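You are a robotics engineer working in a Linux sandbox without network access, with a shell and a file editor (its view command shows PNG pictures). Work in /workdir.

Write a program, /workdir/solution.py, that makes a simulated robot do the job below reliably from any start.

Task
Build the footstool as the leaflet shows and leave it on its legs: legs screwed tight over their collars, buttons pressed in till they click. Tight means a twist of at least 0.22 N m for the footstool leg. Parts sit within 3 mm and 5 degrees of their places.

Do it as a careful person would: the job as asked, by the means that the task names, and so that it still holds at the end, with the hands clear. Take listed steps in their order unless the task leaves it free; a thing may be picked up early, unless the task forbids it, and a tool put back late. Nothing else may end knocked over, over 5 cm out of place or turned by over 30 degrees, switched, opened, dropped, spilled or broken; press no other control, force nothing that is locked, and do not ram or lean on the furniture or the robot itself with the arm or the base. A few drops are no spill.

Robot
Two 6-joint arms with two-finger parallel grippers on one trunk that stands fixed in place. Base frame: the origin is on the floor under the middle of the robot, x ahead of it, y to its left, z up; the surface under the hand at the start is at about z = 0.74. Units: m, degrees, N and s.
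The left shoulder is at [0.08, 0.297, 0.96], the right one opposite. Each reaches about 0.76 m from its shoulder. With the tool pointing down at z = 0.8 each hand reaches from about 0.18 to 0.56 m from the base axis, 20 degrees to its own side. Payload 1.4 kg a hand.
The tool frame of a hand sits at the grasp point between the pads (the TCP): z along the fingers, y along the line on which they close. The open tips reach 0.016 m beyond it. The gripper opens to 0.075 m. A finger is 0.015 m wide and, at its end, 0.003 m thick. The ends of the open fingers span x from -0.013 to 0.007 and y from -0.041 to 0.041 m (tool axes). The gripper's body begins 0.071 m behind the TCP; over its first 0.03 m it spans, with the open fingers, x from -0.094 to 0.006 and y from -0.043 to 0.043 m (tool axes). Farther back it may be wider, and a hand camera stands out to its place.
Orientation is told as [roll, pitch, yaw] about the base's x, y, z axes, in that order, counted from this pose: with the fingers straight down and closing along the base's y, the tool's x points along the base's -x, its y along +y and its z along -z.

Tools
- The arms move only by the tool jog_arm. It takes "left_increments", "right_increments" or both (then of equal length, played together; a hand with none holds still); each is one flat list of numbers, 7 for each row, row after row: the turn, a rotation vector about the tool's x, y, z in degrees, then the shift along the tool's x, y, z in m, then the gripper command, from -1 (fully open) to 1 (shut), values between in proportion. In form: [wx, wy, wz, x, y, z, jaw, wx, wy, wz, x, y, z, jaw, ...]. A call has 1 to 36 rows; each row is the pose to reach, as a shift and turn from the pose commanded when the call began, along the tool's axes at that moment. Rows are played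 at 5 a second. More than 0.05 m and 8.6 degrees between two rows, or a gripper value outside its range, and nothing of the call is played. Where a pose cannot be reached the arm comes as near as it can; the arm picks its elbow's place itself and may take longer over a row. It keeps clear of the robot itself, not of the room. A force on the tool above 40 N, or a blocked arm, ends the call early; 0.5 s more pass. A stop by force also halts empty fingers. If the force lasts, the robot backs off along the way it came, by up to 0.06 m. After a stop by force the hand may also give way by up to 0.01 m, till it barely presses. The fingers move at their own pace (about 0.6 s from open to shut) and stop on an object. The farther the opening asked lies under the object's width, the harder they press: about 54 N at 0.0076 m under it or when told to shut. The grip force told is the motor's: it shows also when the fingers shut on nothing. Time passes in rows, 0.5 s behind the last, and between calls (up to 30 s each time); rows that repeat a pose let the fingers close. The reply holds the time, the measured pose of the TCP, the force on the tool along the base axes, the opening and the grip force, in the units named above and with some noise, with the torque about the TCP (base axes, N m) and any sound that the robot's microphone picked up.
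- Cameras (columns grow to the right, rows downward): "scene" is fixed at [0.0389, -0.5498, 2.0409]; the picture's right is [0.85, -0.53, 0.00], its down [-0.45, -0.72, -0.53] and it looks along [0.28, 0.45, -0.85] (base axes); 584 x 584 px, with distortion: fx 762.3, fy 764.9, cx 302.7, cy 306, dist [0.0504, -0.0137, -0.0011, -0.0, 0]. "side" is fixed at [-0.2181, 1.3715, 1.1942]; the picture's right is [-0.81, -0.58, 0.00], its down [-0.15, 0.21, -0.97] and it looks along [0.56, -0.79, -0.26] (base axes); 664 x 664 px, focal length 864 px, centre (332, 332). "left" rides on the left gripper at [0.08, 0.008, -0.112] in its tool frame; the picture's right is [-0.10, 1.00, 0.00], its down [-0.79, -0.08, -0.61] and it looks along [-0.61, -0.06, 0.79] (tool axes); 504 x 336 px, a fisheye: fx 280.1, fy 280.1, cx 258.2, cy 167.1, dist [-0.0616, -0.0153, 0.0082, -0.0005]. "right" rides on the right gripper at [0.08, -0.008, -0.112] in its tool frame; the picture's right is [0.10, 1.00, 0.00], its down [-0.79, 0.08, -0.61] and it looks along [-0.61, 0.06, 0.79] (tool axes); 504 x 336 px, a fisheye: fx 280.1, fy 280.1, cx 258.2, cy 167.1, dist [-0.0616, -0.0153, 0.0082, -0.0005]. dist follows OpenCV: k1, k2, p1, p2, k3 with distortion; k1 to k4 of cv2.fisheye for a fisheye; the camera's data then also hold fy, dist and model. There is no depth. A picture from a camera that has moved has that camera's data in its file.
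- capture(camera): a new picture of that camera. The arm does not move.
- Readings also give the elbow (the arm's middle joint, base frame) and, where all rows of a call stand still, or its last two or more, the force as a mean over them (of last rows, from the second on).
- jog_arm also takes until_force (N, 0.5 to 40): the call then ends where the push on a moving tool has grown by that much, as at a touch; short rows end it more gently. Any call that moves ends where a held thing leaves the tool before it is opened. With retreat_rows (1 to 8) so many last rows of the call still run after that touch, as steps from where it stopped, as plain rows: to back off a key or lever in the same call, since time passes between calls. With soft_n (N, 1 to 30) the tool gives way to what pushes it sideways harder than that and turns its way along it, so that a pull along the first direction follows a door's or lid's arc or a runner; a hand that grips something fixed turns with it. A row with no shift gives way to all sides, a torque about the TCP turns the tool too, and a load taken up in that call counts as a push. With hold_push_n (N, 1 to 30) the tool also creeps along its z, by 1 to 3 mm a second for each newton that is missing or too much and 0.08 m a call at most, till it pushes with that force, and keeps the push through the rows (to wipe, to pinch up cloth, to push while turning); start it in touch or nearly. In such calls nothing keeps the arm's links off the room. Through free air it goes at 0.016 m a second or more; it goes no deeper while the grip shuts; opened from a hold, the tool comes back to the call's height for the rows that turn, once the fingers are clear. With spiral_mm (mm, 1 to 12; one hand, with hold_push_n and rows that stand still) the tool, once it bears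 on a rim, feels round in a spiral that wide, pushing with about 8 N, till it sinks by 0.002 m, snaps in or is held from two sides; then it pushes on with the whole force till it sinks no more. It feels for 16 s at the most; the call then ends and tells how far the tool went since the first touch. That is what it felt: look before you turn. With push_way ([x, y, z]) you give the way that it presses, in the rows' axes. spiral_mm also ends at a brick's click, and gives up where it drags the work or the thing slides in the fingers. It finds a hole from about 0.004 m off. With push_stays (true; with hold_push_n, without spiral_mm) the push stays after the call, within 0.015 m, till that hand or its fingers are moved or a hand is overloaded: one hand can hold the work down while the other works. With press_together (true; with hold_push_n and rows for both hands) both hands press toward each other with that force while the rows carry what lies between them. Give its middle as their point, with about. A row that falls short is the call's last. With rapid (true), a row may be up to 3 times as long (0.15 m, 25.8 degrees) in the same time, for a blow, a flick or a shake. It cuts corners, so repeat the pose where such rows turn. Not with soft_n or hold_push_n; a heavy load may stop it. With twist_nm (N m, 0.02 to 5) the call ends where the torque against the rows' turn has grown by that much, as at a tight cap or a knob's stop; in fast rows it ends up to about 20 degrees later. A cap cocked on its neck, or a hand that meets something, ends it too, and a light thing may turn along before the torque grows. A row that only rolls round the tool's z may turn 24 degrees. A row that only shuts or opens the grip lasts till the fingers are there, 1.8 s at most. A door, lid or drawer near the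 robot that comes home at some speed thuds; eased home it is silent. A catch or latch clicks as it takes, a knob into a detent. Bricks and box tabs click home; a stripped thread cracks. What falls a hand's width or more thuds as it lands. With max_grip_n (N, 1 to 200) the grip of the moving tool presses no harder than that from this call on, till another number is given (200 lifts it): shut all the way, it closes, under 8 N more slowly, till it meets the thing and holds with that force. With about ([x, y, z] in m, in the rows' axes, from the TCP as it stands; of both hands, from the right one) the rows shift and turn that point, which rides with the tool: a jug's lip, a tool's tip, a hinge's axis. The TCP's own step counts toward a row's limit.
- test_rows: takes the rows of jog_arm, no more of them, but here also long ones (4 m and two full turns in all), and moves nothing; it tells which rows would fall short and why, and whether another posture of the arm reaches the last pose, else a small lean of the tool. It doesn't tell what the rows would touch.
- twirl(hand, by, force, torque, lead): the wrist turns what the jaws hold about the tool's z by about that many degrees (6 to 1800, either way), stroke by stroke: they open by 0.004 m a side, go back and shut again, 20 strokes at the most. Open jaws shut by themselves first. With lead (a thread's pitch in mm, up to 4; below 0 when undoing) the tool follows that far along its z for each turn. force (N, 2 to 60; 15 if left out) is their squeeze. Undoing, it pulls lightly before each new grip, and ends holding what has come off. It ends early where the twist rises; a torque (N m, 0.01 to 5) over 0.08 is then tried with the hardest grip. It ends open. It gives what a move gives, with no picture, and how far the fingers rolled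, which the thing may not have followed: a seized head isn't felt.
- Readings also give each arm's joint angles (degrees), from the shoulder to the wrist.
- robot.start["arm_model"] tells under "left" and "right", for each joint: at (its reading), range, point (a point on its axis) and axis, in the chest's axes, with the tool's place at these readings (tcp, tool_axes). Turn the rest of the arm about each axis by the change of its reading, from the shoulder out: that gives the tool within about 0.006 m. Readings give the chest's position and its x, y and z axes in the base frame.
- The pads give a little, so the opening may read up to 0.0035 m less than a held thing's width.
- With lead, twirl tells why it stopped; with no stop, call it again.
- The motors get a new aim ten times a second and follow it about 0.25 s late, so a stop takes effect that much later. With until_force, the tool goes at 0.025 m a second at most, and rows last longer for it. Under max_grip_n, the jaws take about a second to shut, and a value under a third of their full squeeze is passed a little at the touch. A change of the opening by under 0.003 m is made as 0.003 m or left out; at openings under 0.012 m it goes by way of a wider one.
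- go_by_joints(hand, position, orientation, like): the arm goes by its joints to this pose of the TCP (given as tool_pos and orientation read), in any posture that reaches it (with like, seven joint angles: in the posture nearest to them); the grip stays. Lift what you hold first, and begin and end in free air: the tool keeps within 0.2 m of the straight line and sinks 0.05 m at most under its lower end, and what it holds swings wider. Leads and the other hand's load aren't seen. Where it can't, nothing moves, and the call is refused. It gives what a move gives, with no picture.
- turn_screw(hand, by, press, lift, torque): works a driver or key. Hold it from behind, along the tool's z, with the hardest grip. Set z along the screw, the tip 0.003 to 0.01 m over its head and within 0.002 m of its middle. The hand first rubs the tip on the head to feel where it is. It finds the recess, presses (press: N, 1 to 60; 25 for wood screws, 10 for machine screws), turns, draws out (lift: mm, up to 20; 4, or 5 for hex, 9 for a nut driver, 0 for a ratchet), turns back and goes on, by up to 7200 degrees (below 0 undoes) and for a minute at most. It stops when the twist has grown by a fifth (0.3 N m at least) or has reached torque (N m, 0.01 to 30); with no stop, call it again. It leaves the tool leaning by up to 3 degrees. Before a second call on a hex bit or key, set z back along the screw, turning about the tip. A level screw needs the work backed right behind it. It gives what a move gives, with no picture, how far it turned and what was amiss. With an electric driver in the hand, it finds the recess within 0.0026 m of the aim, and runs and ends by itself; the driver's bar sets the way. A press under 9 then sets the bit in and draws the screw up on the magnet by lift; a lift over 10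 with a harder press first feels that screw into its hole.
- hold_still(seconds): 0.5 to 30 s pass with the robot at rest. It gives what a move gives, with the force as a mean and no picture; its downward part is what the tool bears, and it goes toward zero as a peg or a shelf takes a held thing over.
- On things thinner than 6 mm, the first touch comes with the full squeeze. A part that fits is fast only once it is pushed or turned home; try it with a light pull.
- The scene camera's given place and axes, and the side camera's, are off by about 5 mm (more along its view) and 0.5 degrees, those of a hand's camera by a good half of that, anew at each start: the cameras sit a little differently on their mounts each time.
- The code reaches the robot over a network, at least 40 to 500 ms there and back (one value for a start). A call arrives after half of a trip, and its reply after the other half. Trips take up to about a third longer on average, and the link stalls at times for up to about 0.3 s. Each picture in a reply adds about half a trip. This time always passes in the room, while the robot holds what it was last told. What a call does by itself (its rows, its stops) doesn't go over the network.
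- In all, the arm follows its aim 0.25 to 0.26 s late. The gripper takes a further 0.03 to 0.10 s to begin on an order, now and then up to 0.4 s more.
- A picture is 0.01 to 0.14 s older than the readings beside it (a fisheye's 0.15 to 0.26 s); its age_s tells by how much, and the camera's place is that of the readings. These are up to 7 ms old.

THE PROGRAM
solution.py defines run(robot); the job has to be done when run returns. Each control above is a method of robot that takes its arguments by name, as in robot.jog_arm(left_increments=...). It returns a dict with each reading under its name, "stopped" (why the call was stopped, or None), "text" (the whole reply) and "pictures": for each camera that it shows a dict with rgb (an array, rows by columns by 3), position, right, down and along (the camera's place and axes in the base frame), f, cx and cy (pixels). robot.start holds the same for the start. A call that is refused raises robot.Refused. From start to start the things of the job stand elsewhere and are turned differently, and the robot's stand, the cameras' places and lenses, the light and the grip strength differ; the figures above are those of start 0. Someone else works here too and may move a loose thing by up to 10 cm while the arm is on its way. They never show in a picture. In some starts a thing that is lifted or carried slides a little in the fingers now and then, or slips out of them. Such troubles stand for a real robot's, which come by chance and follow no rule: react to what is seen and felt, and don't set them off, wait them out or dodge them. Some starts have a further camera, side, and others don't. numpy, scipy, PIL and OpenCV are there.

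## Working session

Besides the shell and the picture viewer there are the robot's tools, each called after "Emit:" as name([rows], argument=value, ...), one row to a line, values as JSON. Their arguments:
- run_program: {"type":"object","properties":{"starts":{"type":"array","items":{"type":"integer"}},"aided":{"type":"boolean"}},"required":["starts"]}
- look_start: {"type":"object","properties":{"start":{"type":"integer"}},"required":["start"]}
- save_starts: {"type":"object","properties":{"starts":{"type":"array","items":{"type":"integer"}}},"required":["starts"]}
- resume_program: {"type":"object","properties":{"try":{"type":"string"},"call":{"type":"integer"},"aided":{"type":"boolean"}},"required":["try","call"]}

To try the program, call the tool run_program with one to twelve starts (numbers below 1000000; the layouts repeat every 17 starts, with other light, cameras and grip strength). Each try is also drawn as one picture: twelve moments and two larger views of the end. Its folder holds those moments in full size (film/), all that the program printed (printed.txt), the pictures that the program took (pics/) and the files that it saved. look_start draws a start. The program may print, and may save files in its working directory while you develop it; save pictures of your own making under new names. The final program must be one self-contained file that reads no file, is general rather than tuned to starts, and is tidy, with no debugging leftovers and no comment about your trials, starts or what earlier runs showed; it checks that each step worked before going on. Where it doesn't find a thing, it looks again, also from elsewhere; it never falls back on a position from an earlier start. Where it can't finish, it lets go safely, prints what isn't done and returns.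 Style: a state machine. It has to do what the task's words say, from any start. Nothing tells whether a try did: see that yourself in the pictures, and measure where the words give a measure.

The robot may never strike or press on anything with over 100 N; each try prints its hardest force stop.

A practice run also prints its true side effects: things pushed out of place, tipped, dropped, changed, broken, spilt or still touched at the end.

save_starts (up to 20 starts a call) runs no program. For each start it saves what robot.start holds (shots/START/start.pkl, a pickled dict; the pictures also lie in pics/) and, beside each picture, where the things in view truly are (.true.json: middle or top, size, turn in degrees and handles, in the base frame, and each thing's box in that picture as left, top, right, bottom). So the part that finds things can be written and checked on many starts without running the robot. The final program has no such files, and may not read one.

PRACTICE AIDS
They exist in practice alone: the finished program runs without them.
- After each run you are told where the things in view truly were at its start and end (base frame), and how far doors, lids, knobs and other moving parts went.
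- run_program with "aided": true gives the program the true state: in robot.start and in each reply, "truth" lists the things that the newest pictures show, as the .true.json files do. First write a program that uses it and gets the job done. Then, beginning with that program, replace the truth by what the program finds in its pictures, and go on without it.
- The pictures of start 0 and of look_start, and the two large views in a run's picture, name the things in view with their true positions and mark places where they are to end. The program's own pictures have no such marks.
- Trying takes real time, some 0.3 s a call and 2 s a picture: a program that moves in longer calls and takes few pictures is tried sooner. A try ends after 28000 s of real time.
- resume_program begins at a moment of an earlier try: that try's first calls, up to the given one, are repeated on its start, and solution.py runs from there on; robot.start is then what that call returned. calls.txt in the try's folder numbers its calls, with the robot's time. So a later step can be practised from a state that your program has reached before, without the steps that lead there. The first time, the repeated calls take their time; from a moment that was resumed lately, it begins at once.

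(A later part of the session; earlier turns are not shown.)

```bash
cd /workdir/dev; sed -n 1,330p src/60_handle.py
```

```text
# ---------------------------------------------------------------- taking hold and letting go

class Grasp(NamedTuple):
    """Poses of a hand in a part's frame: before it shuts, once it is shut, and where it comes from and goes back to.
    Where the part reaches up to the wrist, the last joint has to stay turned to one side (+1 or -1)."""
    open: np.ndarray
    shut: np.ndarray
    entry: np.ndarray
    side: int = 0

    def at(self, T):
        return Grasp(T @ self.open, T @ self.shut, T @ self.entry, self.side + 0 * (T @ self.open)[..., 0, 0])

    def pick(self, index):
        return Grasp(*(hands[index] for hands in self))

    @property
    def back(self):
        return unit((self.entry - self.open)[..., :3, 3])


class Grasps:
    """The ways to hold a kind of part: a row for each way, a column for each like turn of the part."""

    def __init__(self, shape, turns, opening, squeeze, mass, lift, centre=np.zeros(3)):
        self.shape, self.turns, self.opening, self.squeeze = shape, pose(R=turns), opening, squeeze
        self.weight, self.lift, self.centre = -9.81 * mass * Z, lift, centre
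        self.all = Grasp(*np.zeros((3, 0, len(turns), 4, 4)), np.zeros((0, len(turns))))
        self.widths = self.costs = self.fitting_costs = np.zeros(0)
        self.bulky = shape in (STOOL, PAD)

    def add(self, grasp, width, cost, fitting_cost=0.0):
        self.all = Grasp(*(np.vstack([old, [new]]) for old, new in zip(self.all, grasp.at(self.turns))))
        self.widths, self.costs = np.r_[self.widths, width], np.r_[self.costs, cost]
        self.fitting_costs = np.r_[self.fitting_costs, fitting_cost]

    def nip(self, width, level, pitches, by_tips=True, at=np.eye(4), skew=0, roll=0, cost=0, fitting_cost=0, side=0):
        """Nip at a level, or with the fingers' lowest corner on it, tilted about the closing line."""
        for pitch in np.array(pitches) * DEG:
            rise, R = by_tips * 0.007 * (np.cos(pitch) + abs(np.sin(pitch))), ry(pitch) @ rz(roll)
            T = pose((level + rise) * Z - R @ NIP, R)
            entry = at @ shifted(T, self.lift * Z)
            self.add(Grasp(at @ pose(R=rz(skew)) @ T, at @ T, entry, side), width, cost + pitch ** 2 + max(pitch, 0),
                     fitting_cost + 4 * ramp(abs(pitch), 28 * DEG, 55 * DEG))
        return self

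    def placed(self, grasp, T):
        """A grasp's poses with the part at this pose. Small parts, however they lie, are taken from above."""
        hands = grasp.at(T)
        if self.shape is STOOL:
            steeper = tipping(STOOL, T, hands.back) @ hands.entry
            return hands._replace(entry=pose(hands.entry[..., :3, 3], steeper[..., :3, :3]))
        return hands if self.bulky else hands._replace(entry=shifted(hands.open, self.lift * Z))

    def stages(self, grasp, T, aim):
        """The hand's poses, empty and laden, where the part is to be "taken" from a pose, or "put" or "fitted" there."""
        hands = self.placed(grasp, T)
        empty = hands.open if aim == "taken" or aim == "put" and self.shape is PAD else hands.shut
        laden, entries = hands.shut, [hands.entry]
        if self.bulky and aim != "fitted":
            laden = tipping(self.shape, T, hands.back) @ laden
            if self.shape is PAD:
                entries = [shifted(hands.entry, up * Z) for up in (4 * MM, 0.04, 0.08)]
            elif aim == "put":
                empty = tipping(self.shape, T, hands.back, TIP / 2) @ empty
        return [shifted(empty, 4 * MM * Z), *entries], [shifted(laden, up * Z) for up in (4 * MM, 0.035)]

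    def strain(self, arm, grasp, empty, laden):
        """A cost for stages near the joints' limits; infinite out of reach."""
        centres = (inv(grasp.shut) @ np.r_[self.centre, 1])[..., :3]
        others = [stiff(arm, T) for T in empty[1:]] + [stiff(arm, T, self.weight, centres) for T in laden[1 - self.bulky:]]
        wrist = np.any(grasp.side) and grasp.side * (grasp.side * 52 * DEG - arm.reach(laden[0])[..., 5]) > 0
        return stiff(arm, empty[0]) + np.max(others, 0) + np.where(wrist, np.inf, 0)

    def cramped(self, space, grasp, T, aim):
        """A cost for grasps that come near the joints' limits or other things; infinite if they are barred."""
        empty, laden = self.stages(grasp, T, aim)
        costs = self.strain(space.arm, grasp, empty, laden) + 20 * empty[0][..., 2, 1] ** 2 * (not self.bulky)
        if self.shape is PAD and aim == "fitted":  # It may sag in the fingers, which the wrist has to make up for.
            sagged = [laden[0] @ pose(R=turn(axis, angle)) for axis in range(3) for angle in both(4.5 * DEG)]
            centres = inv(grasp.shut)[..., :3, 3]
            costs += np.minimum(np.max([stiff(space.arm, hand, self.weight, centres) for hand in sagged], 0), 9)
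        if aim == "taken" and self.shape.radius < 0.1:
            eyes = (empty[1] @ space.arm.errors.drawn_mount)[..., :3, 3]
            costs += 5 * hidden(T[:3, 3], eyes.reshape(-1, 3), space.bodies, 0.0).reshape(costs.shape)
        for stage in empty + laden * self.bulky:
            some = np.isfinite(costs)
            room = space.room(space.arm.reach(stage[some]), self.opening, load=False)
            costs[some] += np.where(room > 1.5 * MM, 4 * ramp(room, 5 * MM, 0), np.inf)
        some = np.isfinite(costs)
        for stage in empty[:2] * bool(some.any()):
            costs[some] += huddled(space.arm, stage[some], self.opening)
        return costs


def rail_grasps(shape):
    """The frame is held across a long rail, from below. Between its legs the hand has little play;
    then the rail may also be held from its outer edge or its top."""
    grasps = Grasps(shape, END_FOR_END, 0.06, 200, *((0.68, 0.04) if shape is FRAME else (1.1, 0.05, -0.022 * Z)))
    for R in END_FOR_END:
        below = pose(0.08 * Y, rx(np.pi) @ R)
        if shape is FRAME:
            grasps.nip(0.04, -0.0105, PITCHES[:-3], at=below)
        else:
            for side in (1, -1):
                for pitch, aside in ((10, -0.018), (15, -0.03)):
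                    grasps.nip(0.04, -0.0105, [pitch], at=below @ pose(aside * X), cost=-40 * aside, side=side)
            grasps.nip(0.025, -0.034, PITCHES[:-2], at=pose(0.1 * Y, rx(-np.pi / 2) @ R))
            grasps.nip(0.04, -0.016, PITCHES[:-2], at=pose(0.08 * Y, R))
    return grasps


def slat_grasps():
    """A slat is held across its width. Fingers that come askew turn it straight as they shut."""
    grasps = Grasps(SLAT, END_FOR_END, 0.07, 200, 0.04, 0.04)
    for along, skew, _ in grid([-0.06, -0.03, 0, 0.03, 0.06], [-32, 0, 32], [0]):
        grasps.nip(0.04, -0.004, PITCHES, at=pose(along * (0.8 if skew else 1) * Y, rz(np.pi / 2)), skew=skew * DEG,
                   cost=(along / 0.04) ** 2 + (skew / 20) ** 2)
    return grasps


def edge_grasps(depth):
    """The pad is held by an edge, with one finger slid this deep into the gap that its dowels leave."""
    def hand(pitch, slant, roll, aside, opening, level):
        R = ry(pitch * DEG) @ rx(slant * DEG) @ rz(roll * DEG)
        tips = grid(both(0.007), [(opening / 2 + 0.003) * np.sign(roll)], [-0.016]) @ R.T
        return pose([depth, aside, level] - np.r_[tips[:, :2].mean(0), tips[:, 2].min()], R)

    grasps, hull = Grasps(PAD, END_FOR_END, OPEN, 200, 0.5, depth + 0.028), PAD.hull()
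    for side, asides, cost in ((pose(-0.1495 * X), [-0.06, 0, 0.06], 1.0),
                               (pose(-0.11 * Y, rz(np.pi / 2)), [-0.1, -0.06, 0, 0.06, 0.1], 0.0)):
        for slant, roll, aside in grid(np.arange(-50, 51, 10), both(90), asides):
            for pitch, steep in ((-71, 0), (-65, 3)):
                T = hand(pitch, slant, roll, aside, OPEN, -0.0315)
                grasp = Grasp(T, hand(-90, slant, roll, aside, 0.045, -0.0255), shifted(T, -grasps.lift * X))
                room = np.min(hull.distance(carry(side @ T, HAND_BALLS[:, :3])) - HAND_BALLS[:, 3])
                awkward = steep + (slant / 40) ** 2 + (aside / 0.065) ** 2 + 6 * ramp(room, 0.015, 0)
                if room > 2 * MM:
                    grasps.add(grasp.at(side), 0.0455, cost + awkward)
    return grasps


PITCHES = (40, 30, 20, 10, 0, -10, -20, -28, -35, -40, -44, -48, -52)
GRASPS = {grasps.shape: grasps for grasps in (
    Grasps(COLLAR, ALL_ROUND, 0.056, 30, 0.05, 0.035).nip(0.042, -0.0027, PITCHES),
    Grasps(BUTTON, ALL_ROUND, 0.046, 25, 0.005, 0.035).nip(0.026, -0.005, PITCHES + (-56,))
    .nip(0.0265, 0.003, (-58, -59.5), False, pose(-0.002 * X), roll=31 * DEG, fitting_cost=np.inf)
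    .nip(0.026, 0, (-110, -90, -70, 70, 90, 110), False, fitting_cost=np.inf)
    .nip(0.026, -0.0027, (40, 20, 0, -20, -40, -48), at=pose(R=rx(np.pi)), cost=1, fitting_cost=np.inf),
    Grasps(LEG, ALL_ROUND, 0.047, 30, 0.07, 0.05).nip(0.032, 0.003, PITCHES, False)
    .nip(0.0275, 0.045, (0, -20, -40, -52, -60, -68, -75, -82), False, cost=0.3, fitting_cost=np.inf)
    .nip(0.032, 0.003, (-125, -105, -87, -68, 55, 70, 87, 105, 125), False, cost=0.3, fitting_cost=np.inf),
    slat_grasps(), rail_grasps(FRAME), rail_grasps(STOOL), edge_grasps(0.021))}
IN_HAND = np.r_[1.5 * MM, 0.7 * MM, 1.5 * MM, 1.2 * DEG, 3 * DEG, 1.2 * DEG]
RELAY_COST = 1.5


class Move(NamedTuple):
    """A part is taken by a hand with a grasp; if it has to be passed on, it is put down at a stop."""
    cost: float
    part: Part = None
    arm: Arm = None
    grasp: Grasp = None
    width: float = None
    stop: np.ndarray = None


def least(costs):
    return min(grasps.min() for grasps in costs.values())


def cheapest(moves):
    return min(moves, key=lambda move: move.cost, default=Move(np.inf))


def strokes(part):
    """Ways by which a fingertip may draw a lying part along, and the tip's own way for each. A leg rolls under it."""
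    if part.shape is LEG:
        along = unit(part.pose[:3, 2] * [1, 1, 0])
        ways = grid(np.linspace(-0.135, 0.135, 7), [-0.016, 0, 0.016], [0])
        return [ways @ [along, rolling * cross(Z, along), Z] for rolling in (1, 2)]
    return [np.vstack([length * ALL_ROUND[::2] @ X for length in (0.025, 0.035, 0.05, 0.075, 0.12)])] * 2


class Handler(Scout):
    """Picks parts up, passes them from hand to hand by way of the table, and puts them in place."""

    def holds(self, part, T, aim="taken", among=None, but=()):
        """For each arm, the cost of each grasp of the part, were it at this pose; infinite where among is."""
        grasps, costs = GRASPS[part.shape], {}
        for arm in self.arms:
            space = Space(self.world, arm, [part, *but] + self.world.of(SLAT) * (part.shape is PAD), alone=True)
            own = grasps.costs / 2 + (grasps.fitting_costs if aim == "fitted" else 0)
            rows = np.isfinite(own if among is None else own + among[arm].min(1))
            costs[arm] = np.full(grasps.all.open.shape[:2], np.inf)
            if rows.any():
                costs[arm][rows] = own[rows, None] + grasps.cramped(space, grasps.all.pick(rows), T, aim)
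        return costs

    def fits(self, part, T):
        return self.holds(part, shifted(T, 0.024 * Z * (part.shape is PAD)), "fitted")

    def link(self, part, start, end):
        """The best move between two poses, given the costs of the grasps at each."""
        moves, grasps = [], GRASPS[part.shape]
        for arm in self.arms:
            costs = start[arm] + end[arm].min(1)[:, None]
            costs = costs + max(part.mishaps, self.setbacks) * self.dice.uniform(0.5, 1.5, costs.shape)
            best = np.unravel_index(costs.argmin(), costs.shape)
            moves.append(Move(costs[best], part, arm, grasps.all.pick(best), grasps.widths[best[0]]))
        return cheapest(moves)

    def free_spots(self, part, arms, shunned=(), size=None):
        """Poses in which the part could stand on the table, the roomiest and handiest for these arms first."""
        world = self.world
        spots = CHART[::5, ::5].reshape(-1, 3) + 0.008 * Z
        spots = spots[world.table.distance(spots) < -0.035]
        size = size or norm(part.shape.corners[:, :2]).max()
        costs = 0.5 * norm(spots - part.place) + ramp(world.table.distance(spots), -0.09, -0.035)
        for shape, T in [*world.bodies(part), *world.fixtures, *shunned]:
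            height = carry(T, shape.corners)[:, 2].max() - TABLE
            room = prism(carry(T, shape.corners), 0, 2).distance(spots) - size
            costs += np.where(room > 0.016, 1.5 * ramp(room, 0.045 + 0.4 * min(height, 0.15), 0.01), np.inf)
        for arm in arms:
            out = norm((spots - ROOT[arm.side])[:, :2])
            costs += np.where(out < 0.67, 3 * ramp(out, 0.42, 0.67) ** 2 + 2 * ramp(out, 0.28, 0.18), np.inf)
        for _ in range(30):
            if not np.isfinite(costs.min()):
                return
            spot = spots[costs.argmin()]
            costs[norm(spots - spot) < 0.04] = np.inf
            yield pose([*spot[:2], TABLE - part.shape.corners[:, 2].min()], rz(heading(part.pose)))

    def relays(self, part, start, spots, end):
        """Moves that leave a part at one of these spots, fit to be taken on. A button would topple, so it is laid down."""
        for spot in spots if np.isfinite(least(start) + least(end)) else ():
            moves = []
            for stop in shifted(TOPPLED.poses, [*spot[:2, 3], TABLE]) if part.shape is BUTTON else [spot]:
                move = self.link(part, start, self.holds(part, stop, "put", start))
                if np.isfinite(move.cost):
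                    onward = self.link(part, self.holds(part, stop, among=end), end)
                    moves.append(move._replace(cost=move.cost + RELAY_COST + onward.cost, stop=stop))
            if np.isfinite(cheapest(moves).cost):
                yield cheapest(moves)

    def plan(self, part, goal):
        """The next move that takes the part toward a pose, directly if that can be done."""
        start, end = self.holds(part, part.pose), self.fits(part, goal)
        moves = [self.link(part, start, end)]
        if part.shape is PAD:
            return moves[0]
        giver, taker = (min(self.arms, key=lambda arm: costs[arm].min()) for costs in (start, end))
        if moves[0].cost > start[giver].min() + end[taker].min() + RELAY_COST + 1 + part.mishaps:
            moves += islice(self.relays(part, start, self.free_spots(part, {giver, taker}), end), 3)
        if cheapest(moves).cost > 18 and lean(part.pose) > 20 * DEG and np.isfinite(start[giver].min()):
            moves.append(self.tumble(part, giver, start))
        if cheapest(moves).cost == np.inf > least(end):
            moves += islice(self.relays(part, start, self.free_spots(part, [giver]), start), 1)
        return cheapest(moves)

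    def tumble(self, part, arm, start):
        """A move that stands a fallen part up, or lays it so that it can be stood up, or at least more nearly."""
        moves, grasps = [], GRASPS[part.shape]
        for spot in islice(self.free_spots(part, [arm], size=part.shape.radius), 0, 12, 3):
            standing = self.holds(part, spot, "put")
            moves.append(self.link(part, start, standing)._replace(stop=spot))
            for lie in (lie for lie in LIES if lie.shape is part.shape and 0 < lie.tilt < 100):
                for stop in shifted(grasps.turns[::4] @ lie.poses[0], [*spot[:2, 3], TABLE]):
                    move = self.link(part, start, self.holds(part, stop, "put", start))
                    if np.isfinite(move.cost):
                        onward = self.link(part, self.holds(part, stop, among=standing), standing).cost
                        moves.append(move._replace(cost=move.cost + min(onward + 2, 10 + 4 * lean(stop)), stop=stop))
        move = cheapest(moves)
        return move._replace(cost=move.cost + 4)

    def fetch(self, parts, goal):
        """Get one of these parts into a hand that can take it to the goal. Gives that arm."""
        for _ in range(6):
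            parts = sorted(parts, key=lambda part: norm(part.place - goal[:3, 3]) + 0.2 * part.mishaps)
            move = Move(np.inf)
            for part in parts:
                move = cheapest([move, self.plan(part, goal)])
                if move.cost < 7:
                    break
            if move.cost > 7 and (self.make_room(move.part or parts[0]) or self.drag(move.part or parts[0])):
                continue
            if not np.isfinite(move.cost):
                break
            print("fetch", move.part, move.arm.side, "cost %.1f" % move.cost, "pitch %.0f" % (lean(move.grasp.open) / DEG), move.stop is not None and move.stop[:3, 3])  # DEV
            self.pick(move)
            if move.stop is None:
                return move.arm
            self.put_down(move.arm, move.stop)
            parts = [move.part]
        raise Trouble(f"no hand can bring the {parts[0]} to its place")

    def shift(self, move):
        print("shift", move.part, move.arm.side, "cost %.1f" % move.cost, "pitch %.0f" % (lean(move.grasp.open) / DEG), move.stop[:3, 3], "%.0f" % (heading(move.stop) / DEG))  # DEV
        self.pick(move)
        self.put_down(move.arm, move.stop)

    def make_room(self, part):
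        """Move a loose neighbour away if it badly hinders the best grasp of a part. Tells whether it did."""
        small = [other for other in self.world.parts
                 if other is not part and other.bearer is None and other.shape.radius < 0.1]
        free = self.holds(part, part.pose, but=small)
        if not least(free) + 2.5 < least(self.holds(part, part.pose)) + part.mishaps:
            return False
        move = self.link(part, free, free)
        middles, radii = arm_balls(move.arm, move.arm.reach(part.pose @ move.grasp.open)[None], OPEN)
        rooms = {other: room_around(middles, radii, [(other.shape, other.pose)])[0] for other in small}
        shunned = [obstacle(prism(middles[0, :-LINK_COUNT], 0, 1))]
        return any(self.put_aside(other, shunned) or self.drag(other)
                   for other in sorted(small, key=rooms.get) if rooms[other] < 0.015)

    def put_aside(self, part, shunned):
        """Move a part to a free spot outside the shunned bodies. Tells whether that could be done."""
        start = self.holds(part, part.pose)
        arm = min(self.arms, key=lambda arm: start[arm].min())
        move = next(self.relays(part, start, self.free_spots(part, [arm], shunned), start), None)
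        if move:
            self.shift(move)
        return bool(move)

    def drag(self, part):
        """Bear on a part that no hand can grasp well and draw it to where one can. Tells whether that was called for."""
        as_it_is = least(self.holds(part, part.pose))
        if part.place[2] > TABLE + 0.1 or as_it_is < (14 if part.shape is SLAT else np.inf):
```

```bash
cd /workdir/dev; sed -n 330,620p src/60_handle.py
```

```text
        if part.place[2] > TABLE + 0.1 or as_it_is < (14 if part.shape is SLAT else np.inf):
            return False
        R = np.vstack([ALL_ROUND @ ry(pitch) @ rz(roll)
                       for pitch, roll, _ in grid([40, 25, 0, -25, -50, -62, -70], [-90, 0, 90], [0]) * DEG])
        top, options = np.r_[part.place[:2], carry(part.pose, part.shape.corners)[:, 2].max()], []
        for way, stroke in zip(*strokes(part)):
            path = carry(part.pose, part.shape.skin) + np.linspace(0.3, 1, 6)[:, None, None] * way + 3 * MM * Z
            if room_around(path, np.zeros(1), self.world.bodies(part)).min() < MM:
                continue
            onward = least(self.holds(part, shifted(part.pose, way))) + 15 * norm(way)
            hands = np.vstack([pose(top + ahead * unit(stroke) + 0.016 * R[:, :, 2], R)
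                               for ahead in [-0.006] + [0.011] * (part.shape is SLAT)])
            for arm in self.arms * bool(onward < as_it_is - 5 and self.world.table.distance(part.place + way) < -0.03):
                space, costs = Space(self.world, arm, [part], alone=True), onward + lean(hands)
                for T in (hands, shifted(hands, stroke / 2), shifted(hands, stroke), shifted(hands, 0.015 * Z)):
                    costs += np.where(space.room(arm.reach(T), 0.0) > 4 * MM, stiff(arm, T) + huddled(arm, T, 0.0), np.inf)
                options.append((costs.min(), arm, shifted(hands[costs.argmin()], -part.place), way, stroke))
        cost, arm, hand, way, stroke = min(options, key=lambda option: option[0], default=[np.inf] * 5)
        if cost == np.inf:
            return False
        print("drag", part, arm.side, "cost %.1f pitch %.0f" % (cost, lean(hand) / DEG), way)  # DEV
        opening = OPEN / 2 * (part.shape.radius < 0.03)  # Shut fingers would hide a small part.
        self.travel(arm, Space(self.world, arm).way_off(shifted(hand, part.place + 0.01 * Z), 0.03, opening), opening)
        self.make_sure(arm, part)
        arm.glide(shifted(hand, part.place + 8 * MM * Z), 0.006, jaw=0.0)
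        arm.settle(shifted(hand, part.place + 8 * MM * Z), 1.5 * MM)
        arm.burden_at = NIP
        for T in (shifted(hand, part.place - MM * Z), shifted(hand, part.place - MM * Z + stroke)):
            arm.glide(T, 0.004, burden=3 * Z, free=False, partly=True)
        arm.glide(shifted(arm.pose, 0.015 * Z), burden=np.zeros(3), partly=True)
        self.world.put(part, None, shifted(part.pose, way), 2 * RESTING)
        self.rise(arm, 0.03)
        arm.grip(OPEN / 2)
        self.make_sure(arm, part)
        return True

    def pick(self, move):
        """Look at the part from close by, go to it, shut the fingers on it and lift it."""
        world, arm, part, grasps = self.world, move.arm, move.part, GRASPS[move.part.shape]
        low = part.place[2] < TABLE + 0.1
        bearing = 5 * MM * low if part.shape is PAD else 1.5 * MM * min(part.mishaps, 3)
        part.mishaps += 1
        hands = grasps.placed(move.grasp, part.pose)
        self.travel(arm, shifted(hands.entry, 0.012 * (1 - hands.back[2]) * Z), grasps.opening)
        self.make_sure(arm, part)
        self.close_in(arm, part.pose @ move.grasp.open, max(grasps.lift - 0.022, 0.016) * hands.back, bearing)
        if part.shape is BUTTON:
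            if self.look(arm, part):
                arm.nudge(NIP, carry(part.pose @ move.grasp.open, NIP), MM)
            elif part.misses:
                self.make_sure(arm, part)
        arm.move, arm.heard, before = move, [], part.pose
        if low or part.shape is not PAD:
            self.homes[part.shape] = before
        if part.shape is PAD:
            self.scoop(move, hands.back)
        arm.grip(0, max_grip_n=grasps.squeeze)
        print("grip", arm.opening, arm.reply[arm.side + "_grip_force"])  # DEV
        if abs(arm.opening + 1.5 * MM - move.width) > 4.5 * MM:
            world.put(part, None, before, RESTING)
            raise Trouble(f"the fingers missed the {part}")
        if np.allclose(move.grasp.open, move.grasp.shut):
            T = shifted(part.pose, -(inv(arm.pose) @ part.pose @ move.grasp.shut)[1, 3] * arm.pose[:3, 1])
        else:
            T = arm.pose @ inv(move.grasp.shut)
        world.put(part, arm, T, IN_HAND * (2.5 if part.shape is PAD else 1))
        arm.held, arm.burden_at = part, carry(part.local, grasps.centre)
        if part.shape in (LEG, BUTTON):
            arm.grip(0, max_grip_n=200)
        arm.gripped = arm.opening
        self.bear(arm, 0.8 * grasps.weight)
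        arm.glide(shifted(arm.pose, 0.035 * Z), 0.012 * arm.pace(), burden=grasps.weight, partly=True)
        print("lifted", gap(before, part.pose) / U6, arm.force, arm.gripped, arm.opening)  # DEV
        self.see_hold(arm)
        print("seen", gap(before, part.pose) / U6)  # DEV
        part.mishaps -= 1

    def bear(self, arm, burden):
        """Take up a weight or give it up, little by little, without moving."""
        rows = int(norm(burden - arm.burden) / 1.5)
        if rows:
            arm.follow([arm.posture] * rows, burden=burden, free=False, rest=0)

    def scoop(self, move, back):
        """With one finger under the pad's edge, tip the pad until it lies flat on that finger."""
        move.arm.burden_at = NIP
        move.part.local = tipping(PAD, move.part.pose, back) @ move.part.pose
        T = shifted(move.part.pose @ move.grasp.shut, -0.014 * Z - 0.008 * back)
        move.arm.glide(T, 0.006, burden=0.45 * GRASPS[PAD].weight, free=False, partly=True)

    def close_in(self, arm, T, off, bearing):
        """Take the open fingers to a grasp, taking aim once more this far short of it. They may bear on the table."""
        arm.glide(shifted(T, off))
        if unit(off)[2] > 0.7:
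            arm.nudge(NIP, carry(T, NIP), 1.5 * MM)
        else:
            arm.settle(shifted(T, off), 1.5 * MM)
        if bearing:
            self.lower(arm, bearing)
        arm.glide(shifted(arm.pose, arm.miss(T) @ unit(off) * unit(off) - bearing * Z), 0.008, free=False)
        if norm(arm.miss(T) @ T[:3, :3] * [1, 0.5, 1]) > 2 * MM:
            arm.glide(shifted(T, -bearing * Z), free=False)
        print("grasp miss", arm.miss(T) / MM)  # DEV

    def see_hold(self, arm, *others):
        """See how the part sits in the fingers, where it may have slid. Tells whether that could be seen."""
        part, world, down = arm.held, self.world, -Z
        if part.shape.taper:  # The fingers close in as it slides along its axis.
            low, high, wide, narrow = part.shape.taper
            slid = (arm.gripped - arm.opening) / 2 * (high - low) / (wide - narrow)
            down = down + part.pose[:3, 2] * part.pose[2, 2]
            if slid > 4 * MM:
                part.local, arm.gripped = part.local @ pose(-slid * Z), arm.opening
                world.doubt(part, 4 * SLID)
        self.look(arm, part, *others)
        match = self.view.seen.get(part, 0.6 if part in self.view.missed else 1)
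        if match < 0.8:
            swung = arm.pose @ pose(NIP, ry(np.array([0, -14, 14, -30, 30]) * DEG)) @ shifted(part.local, -NIP)
            sunk = np.arange(0, min(0.045, part.shape.radius) * norm(down) + MM, 0.008)
            guesses = np.vstack([shifted(swung, by * unit(down)) for by in sunk])
            world.find_again(self.view, part, guesses, 3 * SLID, match + 0.1)
            print("slid", match, self.view.seen.get(part), gap(inv(arm.move.grasp.shut), part.local) / U6, arm.opening)  # DEV
        return part not in self.view.missed

    def check_hold(self, arm, *bearer):
        """Make sure that the part is still held well, and that its bearer-to-be is there."""
        part = arm.held
        for _ in range(2):
            if self.see_hold(arm, *bearer) and all(self.view.seen.keys() & {one, *self.world.family(one)} for one in bearer):
                if bearer and norm(carry(inv(part.local), NIP) - carry(arm.move.grasp.shut, NIP)) > 0.022:
                    raise Trouble(f"the {part} has slid far in the fingers")
                return
        for one in self.view.missed.intersection(bearer):
            one.misses += 1
        raise Trouble(f"the {part} or its place is not seen as expected")

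    def present_grasp(self, arm):
        return arm.move.grasp.at(inv(arm.move.grasp.shut @ arm.held.local))

    def best_turn(self, arm, T, aim="fitted"):
        """Of the poses in which the held part looks as at this one, the one that the hand reaches best."""
        part, grasps = arm.held, GRASPS[arm.held.shape]
        present, planned = self.present_grasp(arm), arm.move.grasp
        for grasp in [present] + [planned] * bool(norm(gap(present.shut, planned.shut)[3:]) < 8 * DEG):
            turned = grasp.at(grasps.turns)
            costs = grasps.cramped(Space(self.world, arm, alone=True), turned, T, aim)
            costs += 0.1 * np.nan_to_num(np.abs(arm.reach(T @ turned.shut) - arm.posture)[:, 5])
            if np.isfinite(costs.min()):
                return T @ grasps.turns[costs.argmin()]
        raise Trouble(f"as it sits in the hand, the {part} cannot be brought to {np.round(T[:3, 3], 3)}")

    def put_down(self, arm, T):
        """Stand the held part on the table. A hand that holds it from one side lets the far side touch first."""
        part, T = arm.held, self.best_turn(arm, T, "put")
        back = GRASPS[part.shape].placed(self.present_grasp(arm), T).back
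        landing = tipping(part.shape, T, back) @ T
        self.travel(arm, shifted(landing, 0.03 * Z) @ inv(part.local))
        seen = self.see_hold(arm)
        if seen:
            above = shifted(landing, (0.008 + 0.04 * part.shape.radius) * Z)
            arm.glide(above @ inv(part.local), 0.012 * arm.pace(), partly=True)
        height = np.inf
        while 1.5 * MM < part.place[2] - landing[2, 3] < height - 2.5 * MM:
            height = part.place[2] - landing[2, 3]
            self.lower(arm, min(height + MM, 0.012))
        print("put down", gap(landing, part.pose) / U6, arm.force)  # DEV
        if seen and part.place[2] - landing[2, 3] > 0.011 + 0.01 * part.mishaps:
            self.last_known.append(T[:3, 3] * [1, 1, 0] + TABLE * Z)
            raise Trouble(f"something lies in the way of the {part}")
        T = moved(T, gap(landing, part.pose) * [1, 1, 0, 0, 0, 1])
        if GRASPS[part.shape].bulky:
            self.let_down(arm, T, back)
        else:
            self.release(arm, None, T, TOPPLED.spread if lean(T) > 20 * DEG else RESTING)

    def let_down(self, arm, T, back):
        """Tip a bulky part into its resting pose as far as the hand can go along, and let it sink the rest."""
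        part, grasps = arm.held, GRASPS[arm.held.shape]
        hands = grasps.placed(self.present_grasp(arm), T)
        self.bear(arm, 0.3 * grasps.weight)
        arc = arm.reach(np.array([tipping(part.shape, T, back, angle) for angle in np.linspace(TIP, 0, 14)]) @ hands.shut)
        count = int(np.cumprod(Space(self.world, arm).room(arc, grasps.opening, load=False) > 0).sum())
        arm.follow([arm.posture, *arc[1:count]], burden=np.zeros(3), free=False)
        print("let down", count, gap(T, part.pose) / U6, arm.force)  # DEV
        arm.held = None
        self.world.put(part, None, T, RESTING * [2, 2, 2, 1, 1, 1])
        for opening in np.linspace(arm.opening, grasps.opening, 4)[1:]:
            arm.grip(opening)
        arm.glide(shifted(arm.pose, arm.miss(hands.open)), 0.005, free=False, partly=True)
        arm.glide(shifted(arm.pose, 0.025 * back), 0.008, free=False, partly=True)
        arm.glide(hands.entry, 0.008, free=False, partly=True)
        self.make_sure(arm, part)
        print("released", gap(T, part.pose) / U6, true_button(arm))  # DEV

    def hover(self, arm, bearer, seat, off):
        """Bring the held part's lowest point exactly this far off its seat, going by what the camera shows."""
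        part = arm.held
        T = shifted(bearer.pose @ seat, off) @ inv(part.local)
        arm.glide(T, 0.006)
        arm.settle(T, point=carry(part.local, part.shape.foot))
        self.check_hold(arm, bearer)
        print("in hand", part.local[:3, 3] / MM, "lean %.1f" % (lean(part.pose) / DEG), gap(bearer.pose @ seat, part.pose)[:3] / MM, true_button(arm))  # DEV
        arm.nudge(carry(part.local, part.shape.foot), carry(bearer.pose @ seat, part.shape.foot) + off)

    def lower(self, arm, by):
        arm.glide(shifted(arm.pose, -by * Z), 0.003, free=False, partly=True)

    def feel_in(self, arm, T, rim):
        """Bear lightly on the rim and rub across the hole till the part sinks. Tells whether it has."""
        part = arm.held
        goal = carry(T, part.shape.foot) + (rim - 6 * MM) * Z
        self.lower(arm, carry(part.pose, part.shape.foot)[2] - goal[2])
        beyond, last = 0.0, np.zeros(3)
        for strokes_left in range(7)[::-1]:
            way = goal - carry(part.pose, part.shape.foot)
            print("  feel", -way / MM, arm.force, true_button(arm))  # DEV
            beyond = min(beyond + 2.5 * MM, 0.011) if norm(way - last) < 1.5 * MM else 5 * MM
            if way[2] > -2.5 * MM or norm(way[:2]) > 0.012 or not strokes_left:
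                return way[2] > -2.5 * MM and norm(way[:2]) < 5 * MM
            ahead, last = unit((way + self.dice.normal(0, 0.4 * MM, 3)) * [1, 1, 0]), way
            stroke = np.arange(0, norm(way[:2]) + beyond, 1.5 * MM)[:, None] * ahead + way * Z
            arm.follow(arm.reach(shifted(arm.pose, stroke)), free=False)

    def rub(self, arm, start, along, width, has_sunk):
        """Zigzag the hand about a pose, quickly along one way and slowly across it, till the held part has sunk."""
        phases = np.linspace(0, 2 * np.pi, 71)[1:, None]
        path = 0.7 * width * np.sin(10 * phases) * along + width * np.sin(phases) * cross(Z, unit(along))
        for piece in np.split(path, 5):
            if not has_sunk():
                arm.follow(arm.reach(shifted(start, piece)), free=False)

    def press(self, arm, point, forces):
        """Bear down at a point of the hand, harder and harder till there is a click. Gives its height under that load."""
        T, arm.burden_at = arm.pose, point
        for force in forces:
            if not arm.clicked():
                with suppress(Trouble):  # A hand that bears hard on something may count as blocked.
                    arm.follow([arm.reach(T)] * 2, burden=force * Z, free=False)
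                print("  press", force, arm.miss(T) / MM, arm.force, true_button(arm))  # DEV
        height = carry(arm.pose, point)[2]
        arm.follow([arm.posture] * 2, burden=np.zeros(3), free=False, rest=0)
        return height

    def sink(self, arm, T, rim, rest):
        """Lower a part that has passed its rim; a button is pushed on. Tells whether it went well down."""
        part = arm.held
        self.lower(arm, part.place[2] - T[2, 3] - rest)
        print("lowered", gap(T, part.pose) / U6, arm.force, true_button(arm))  # DEV
        if part.shape is BUTTON:
            return self.press(arm, carry(part.local, -0.008 * Z), [10]) + 0.008 < T[2, 3] + 4.5 * MM or arm.clicked()
        return part.place[2] < T[2, 3] + rim - 4.5 * MM

    def insert(self, arm, bearer, seat, rim, rest=0.0):
        """Lower the held part past a rim this high over its seat, down to where it comes to rest, and let go."""
        part, world = arm.held, self.world
        seat = inv(bearer.pose) @ self.best_turn(arm, bearer.pose @ seat)
        outward = unit(((bearer.pose @ seat)[:3, 3] - ROOT[arm.side]) * [1, 1, 0])
        self.travel(arm, shifted(bearer.pose @ seat, (rim + 0.02) * Z) @ inv(part.local))
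        world.doubt(bearer, SETTLED * (bearer.shape is FOOTSTOOL))
        self.check_hold(arm, bearer)
        for nearer, width in np.array([[0, 0], [1.2, 0], [0, 4], [1.2, 5], [-1, 6]]) * MM:
            self.hover(arm, bearer, seat, (rim + 3.5 * MM) * Z - nearer * outward)
            T = bearer.pose @ seat
            sunk = self.feel_in(arm, T, rim)
            if width and not sunk:
                level = part.place[2] - 3 * MM
                start = pose([*T[:2, 3], level], T[:3, :3]) @ inv(part.local)
                self.rub(arm, start, 2 * outward, width, lambda: part.place[2] < level)
                print("rubbed")  # DEV
                sunk = self.feel_in(arm, T, rim)
            world.doubt(bearer, SETTLED if bearer.shape is FOOTSTOOL else 0.5 * NUDGED)
            if (sunk or part.shape is BUTTON and arm.clicked()) and self.sink(arm, T, rim, rest):
                return self.release(arm, bearer, shifted(T, rest * Z), SEATED)
            world.doubt(part, SLID)
            arm.glide(shifted(arm.pose, 0.01 * Z), partly=True)
        raise Trouble(f"the {part} does not go in")

    def release(self, arm, bearer, T, spread):
        """Open the fingers and draw them off; the part stays at this pose, give or take."""
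        self.bear(arm, np.zeros(3))
        arm.follow([arm.posture], burden=np.zeros(3), free=False, rest=0)
        part, arm.held = arm.held, None
        self.world.put(part, bearer, T, spread)
        seat = part.local
        arm.grip(arm.opening + 0.014)
        self.rise(arm, GRASPS[part.shape].lift)
        if not self.is_there(arm, part) or bearer and norm((part.local - seat)[:2, 3]) > 3 * MM:
            self.lose(part)
            raise Trouble(f"the {part} did not stay where it was put")
        print("released", gap(T, part.pose) / U6, true_button(arm))  # DEV
```

```bash
cd /workdir/runs; for k in 35 38 41 44 45 47 48 53 56 57 59 63; do echo == $k; grep -a -B2 "STOP" 034_start$k/log.txt | grep -av "torque grew" | grep -a -B1 STOP | cut -c1-330 | sed -e 's/  */ /g' | head -24; done | head -90
```

```text
== 35
seen [ 1.35 -0.98 32.31 0.1 0.05 -0.1 ]
STOP ['time: 1578.9', "left joints allow a turn about the tool's z of: [150.0, -80.0]", 'stopped in row 6 (left hand): the held thing left the tool; the commanded pose is now the measured one'] [ 24.72 29.98 -3.38 -43.57 13.51 30.88] [-12.17 33.65 -21.18 -25.75 -26.2 -59.47] [-0.8 -0.2 -2.1]
== 38
 eased [ 95.55 49.34 -13.6 ]
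STOP ['time: 1439.3', "left joints allow a turn about the tool's z of: [70.0, -160.0]", 'stops so far: 1', 'stopped in row 30 (left hand): the arm was blocked; the commanded pose is now the measured one'] [-38. -29.99 49.39 -81.59 21.19 -42.53] [-38.07 -32.81 45.82 -99.78 27.35 -46.72] [ 0.3 -1. -6.9]
--
 eased [95.07 63.55 3.43]
STOP ['time: 1512.8', "left joints allow a turn about the tool's z of: [70.0, -170.0]", 'stops so far: 2', 'stopped in row 30 (left hand): the arm was blocked; the commanded pose is now the measured one'] [-38.33 -28.79 48.96 -82.31 21.28 -42.82] [-38.63 -32.45 45.83 -99.67 27.13 -46.64] [ 0.7 0.3 -7. ]
== 41
grip 0.0395 31.3
STOP ['time: 457.6', "left joints allow a turn about the tool's z of: [120.0, -120.0]", 'stopped in row 6 (left hand): the held thing left the tool; the commanded pose is now the measured one'] [-41.23 65.59 -38.98 -57.97 -4.32 -2.01] [-41.27 63.75 -39.71 -57.29 -4.04 -1.81] [ 0.1 -0.5 -1.8]
== 44
grip 0.04 59.1
STOP ['time: 1639.0', "right joints allow a turn about the tool's z of: [30.0, -200.0]", 'stops so far: 1', 'stopped in row 5 (right hand): the arm was blocked; the commanded pose is now the measured one'] [ 35.12 59.78 -8.52 -139.42 51.29 -83.89] [ 34.99 55.29 -11.87 -147.93 52.53 -87.1 ] [-0.7 0.5 -0.4]
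--
=== turn_over call 871 t 1640 cpu 67
STOP ['time: 1647.8', "right joints allow a turn about the tool's z of: [50.0, -180.0]", 'stops so far: 2', 'stopped in row 12 (right hand): the arm was blocked; the commanded pose is now the measured one'] [ 42.77 47.71 -16.88 -97.78 38.89 -59.7 ] [ 43.1 40.87 -21.86 -105.01 40.6 -61.48] [-0.2 -0.9 -3.6]
recover: the right arm was stopped: stopped in row 12 (right hand): the arm was blocked; the commanded pose is now the measured one
STOP ['time: 1652.3', "right joints allow a turn about the tool's z of: [50.0, -180.0]", 'stops so far: 3', 'stopped in row 6 (right hand): the arm was blocked; the commanded pose is now the measured one'] [ 42.53 47.43 -18.32 -94.2 39.17 -58.81] [ 41.87 41. -22.62 -99.79 42.26 -61.09] [-0.9 -0.2 -3.7]
 eased [96.9 57.19 18.54]
STOP ['time: 1656.6', "right joints allow a turn about the tool's z of: [50.0, -180.0]", 'stops so far: 4', 'stopped in row 10 (right hand): the arm was blocked; the commanded pose is now the measured one'] [ 42.71 47.57 -17.84 -95.41 38.6 -59.11] [ 43.04 42.19 -20.92 -106.03 41.36 -61.92] [-0.6 -0.9 -2.5]
== 45
HEARD snap
STOP ['time: 2368.8', "left joints allow a turn about the tool's z of: [120.0, -110.0]", 'heard: snap', 'stops so far: 1', 'stopped in row 5 (left hand): the arm was blocked (hand on something outside); the commanded pose is now the measured one'] [-23.1 27.63 -6.78 -64.69 5.61 3.99] [-23.36 31.83 -3.08 -52.39 4.81 
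== 47
drag slat at [0.199, 0.262, 0.746] left cost 3.6 pitch 25 [0.04 0.06 0. ]
STOP ['time: 164.4', "left hand out of reach, approached as far as the arm can: row 10 (row 10: the arm would meet the robot's body; short by 0.011 m and 2.0 degrees)", "left joints allow a turn about the tool's z of: [210.0, -40.0]"] [ 2.6 15.61 45.4 -36.02 5.67 73.71] [ -1.08 17.69 46.63 -37.72 6.43 78.72] [-0.8 
--
 eased [113.29 86.97 25.37]
STOP ['time: 1804.4', "left joints allow a turn about the tool's z of: [60.0, -170.0]", 'stops so far: 1', 'stopped in row 30 (left hand): the arm was blocked; the commanded pose is now the measured one'] [-41.87 -28.8 53.89 -87.69 7.64 -51.82] [ -41.69 -31.99 49.41 -108.61 11.25 -56.6 ] [ 0.2 0.4 -8.6]
--
let down 13 [ 1.55 -0.1 0.46 -0.65 1.1 -0.12] [-1.1 1.3 1.7]
STOP ['time: 1904.4', "left hand out of reach, approached as far as the arm can: row 1 (row 1: the arm would meet the robot's body; short by 0.008 m and 1.0 degrees)", "left joints allow a turn about the tool's z of: [0.0, -140.0]", 'stops so far: 1'] [ -63.87 46.44 37.84 -168.78 73.28 -82.71] [ -64.49 48.39 39.01 -17
--
=== turn_over call 974 t 1906 cpu 152
STOP ['time: 1909.9', "left hand out of reach, approached as far as the arm can: row 2 (row 2: the arm would meet the robot's body; short by 0.012 m and 0.0 degrees)", "left joints allow a turn about the tool's z of: [0.0, -150.0]", 'stops so far: 1'] [ -65.12 46.73 37.02 -168.28 74.29 -82.41] [ -70.8 48.91 30.01 -15
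== 48
 eased [140.02 52.69 4.82]
STOP ['time: 2608.7', "left joints allow a turn about the tool's z of: [110.0, -120.0]", 'stops so far: 1', 'stopped in row 9 (left hand): the arm was blocked (hand on something outside); the commanded pose is now the measured one'] [-25.36 40.69 -24.58 -64.38 -6.39 -4.38] [-24.95 45.01 -21.07 -52.62 -4.36 -5.04] [-0.4 -0.
--
 eased [186.03 166.32 39.24]
STOP ['time: 2613.0', "left joints allow a turn about the tool's z of: [110.0, -120.0]", 'stops so far: 2', 'stopped in row 10 (left hand): the arm was blocked (hand on something outside); the commanded pose is now the measured one'] [-25.36 41.13 -25.58 -63.18 -6.39 -4.38] [-24.69 46.5 -19.39 -47.35 -4.66 -5.05] [ 1.6 -0
--
 eased [262.9 121.18 73.4 ]
STOP ['time: 2617.9', "left joints allow a turn about the tool's z of: [110.0, -120.0]", 'stops so far: 3', 'stopped in row 13 (left hand): the arm was blocked (hand on something outside); the commanded pose is now the measured one'] [-25.4 40.32 -23.8 -64.91 -6.4 -4.37] [-24.73 45.91 -20.61 -50.44 -4.67 -4.82] [ 0.3 -0
--
 eased [298.32 229. 101.77]
STOP ['time: 2621.4', "left joints allow a turn about the tool's z of: [110.0, -120.0]", 'stops so far: 4', 'stopped in row 9 (left hand): the arm was blocked (hand on something outside); the commanded pose is now the measured one'] [-25.41 41.49 -26.3 -62. -6.09 -4.39] [-24.74 45.53 -21.28 -52.15 -4.69 -4.71] [ 0.4 -0.
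== 53
== 56
== 57
seen [-2.83 3.17 27.11 0.7 0.74 0.14]
STOP ['time: 1210.0', "left joints allow a turn about the tool's z of: [40.0, -20.0]", 'stopped in row 8 (left hand): the held thing left the tool; the commanded pose is now the measured one'] [-39.02 51.94 -35.5 -33.27 -18.61 96.7 ] [-44.31 39.52 -19.81 -87.19 -40.49 86.47] [ 1.5 -1. -1. ]
--
=== turn_over call 756 t 1286 cpu 60
STOP ['time: 1288.7', "left joints allow a turn about the tool's z of: [200.0, -30.0]", 'stops so far: 1', 'stopped in row 4 (left hand): the arm was blocked; the commanded pose is now the measured one'] [ -42.22 47.78 -2.61 -107.7 -48.41 80.41] [ -42.59 40.18 -7.05 -117.42 -52.06 82.68] [-1.2 0.7 -3.4]
== 59
seen [ 3.6 -0.36 36.9 0.39 -0.47 -0.07]
STOP ['time: 471.3', "right joints allow a turn about the tool's z of: [120.0, -110.0]", 'stopped in row 5 (right hand): the held thing left the tool; the commanded pose is now the measured one'] [ 21.33 25.97 12.09 -75.29 5.61 4.72] [ 42.51 13.92 40.18 -92.12 2. 0.09] [0.2 0.7 0.1]
--
 eased [80.98 41.42 -1.42]
STOP ['time: 1791.3', "left joints allow a turn about the tool's z of: [70.0, -170.0]", 'stops so far: 1', 'stopped in row 30 (left hand): the arm was blocked; the commanded pose is now the measured one'] [-39.74 -5.22 29.4 -78.6 34.29 -47.2 ] [-40.09 -10.05 26.85 -91.44 44.47 -50.81] [ 0. -0.1 -6.9]
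--
 eased [96.16 64.37 4.52]
STOP ['time: 1866.1', "left joints allow a turn about the tool's z of: [60.0, -170.0]", 'stops so far: 2', 'stopped in row 30 (left hand): the arm was blocked; the commanded pose is now the measured one'] [-44.24 -29.48 48.47 -81.44 23.28 -50.18] [ -44.57 -33.34 44.65 -101.23 29.81 -53.99] [ 0.9 -1.2 -7.6]
--
=== turn_over call 1069 t 1867 cpu 97
STOP ['time: 1871.4', "left joints allow a turn about the tool's z of: [60.0, -180.0]", 'stops so far: 3', 'stopped in row 6 (left hand): the arm was blocked; the commanded pose is now the measured one'] [-44.13 -28.21 46.59 -66.99 17.99 -48.4 ] [-43.96 -32.8 40.55 -80.98 26.21 -52.89] [-1. -0.9 -9. ]
--
 eased [99.07 75.6 12.62]
STOP ['time: 1940.7', "left joints allow a turn about the tool's z of: [70.0, -170.0]", 'stops so far: 4', 'stopped in row 30 (left hand): the arm was blocked; the commanded pose is now the measured one'] [-39.31 -22.74 41.97 -81.11 17.29 -46. ] [-39.73 -26.9 38.66 -98.7 23.26 -49.99] [ 0.7 -0.2 -7.8]
--
=== turn_over call 1106 t 1942 cpu 111
STOP ['time: 1946.1', "left joints allow a turn about the tool's z of: [70.0, -170.0]", 'stops so far: 5', 'stopped in row 6 (left hand): the arm was blocked; the commanded pose is now the measured one'] [-39.01 -21.93 40.4 -66.58 12.1 -44. ] [-38.94 -26.48 34.63 -79.63 19.76 -48.6 ] [-0.9 0.1 -7.7]
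--
 eased [87.02 79.8 -4.15]
STOP ['time: 2083.9', "left joints allow a turn about the tool's z of: [80.0, -150.0]", 'stops so far: 6', 'stopped in row 30 (left hand): the arm was blocked; the commanded pose is now the measured one'] [-27.51 -19.78 36.17 -66.22 15.5 -30.18] [-27.87 -24.04 32.25 -82.46 21.54 -33.02] [ 0.7 -0.1 -8.5]
--
 eased [ 79.56 49.45 -19.06]
STOP ['time: 2156.4', "left joints allow a turn about the tool's z of: [80.0, -160.0]", 'stops so far: 7', 'stopped in row 30 (left hand): the arm was blocked; the commanded pose is now the measured one'] [-42.9 -27.35 45.77 -77.92 32.01 -38.27] [-43.09 -31.14 42.73 -93.49 40.16 -43.49] [-0.4 -0.6 -6.2]
--
== 63
```

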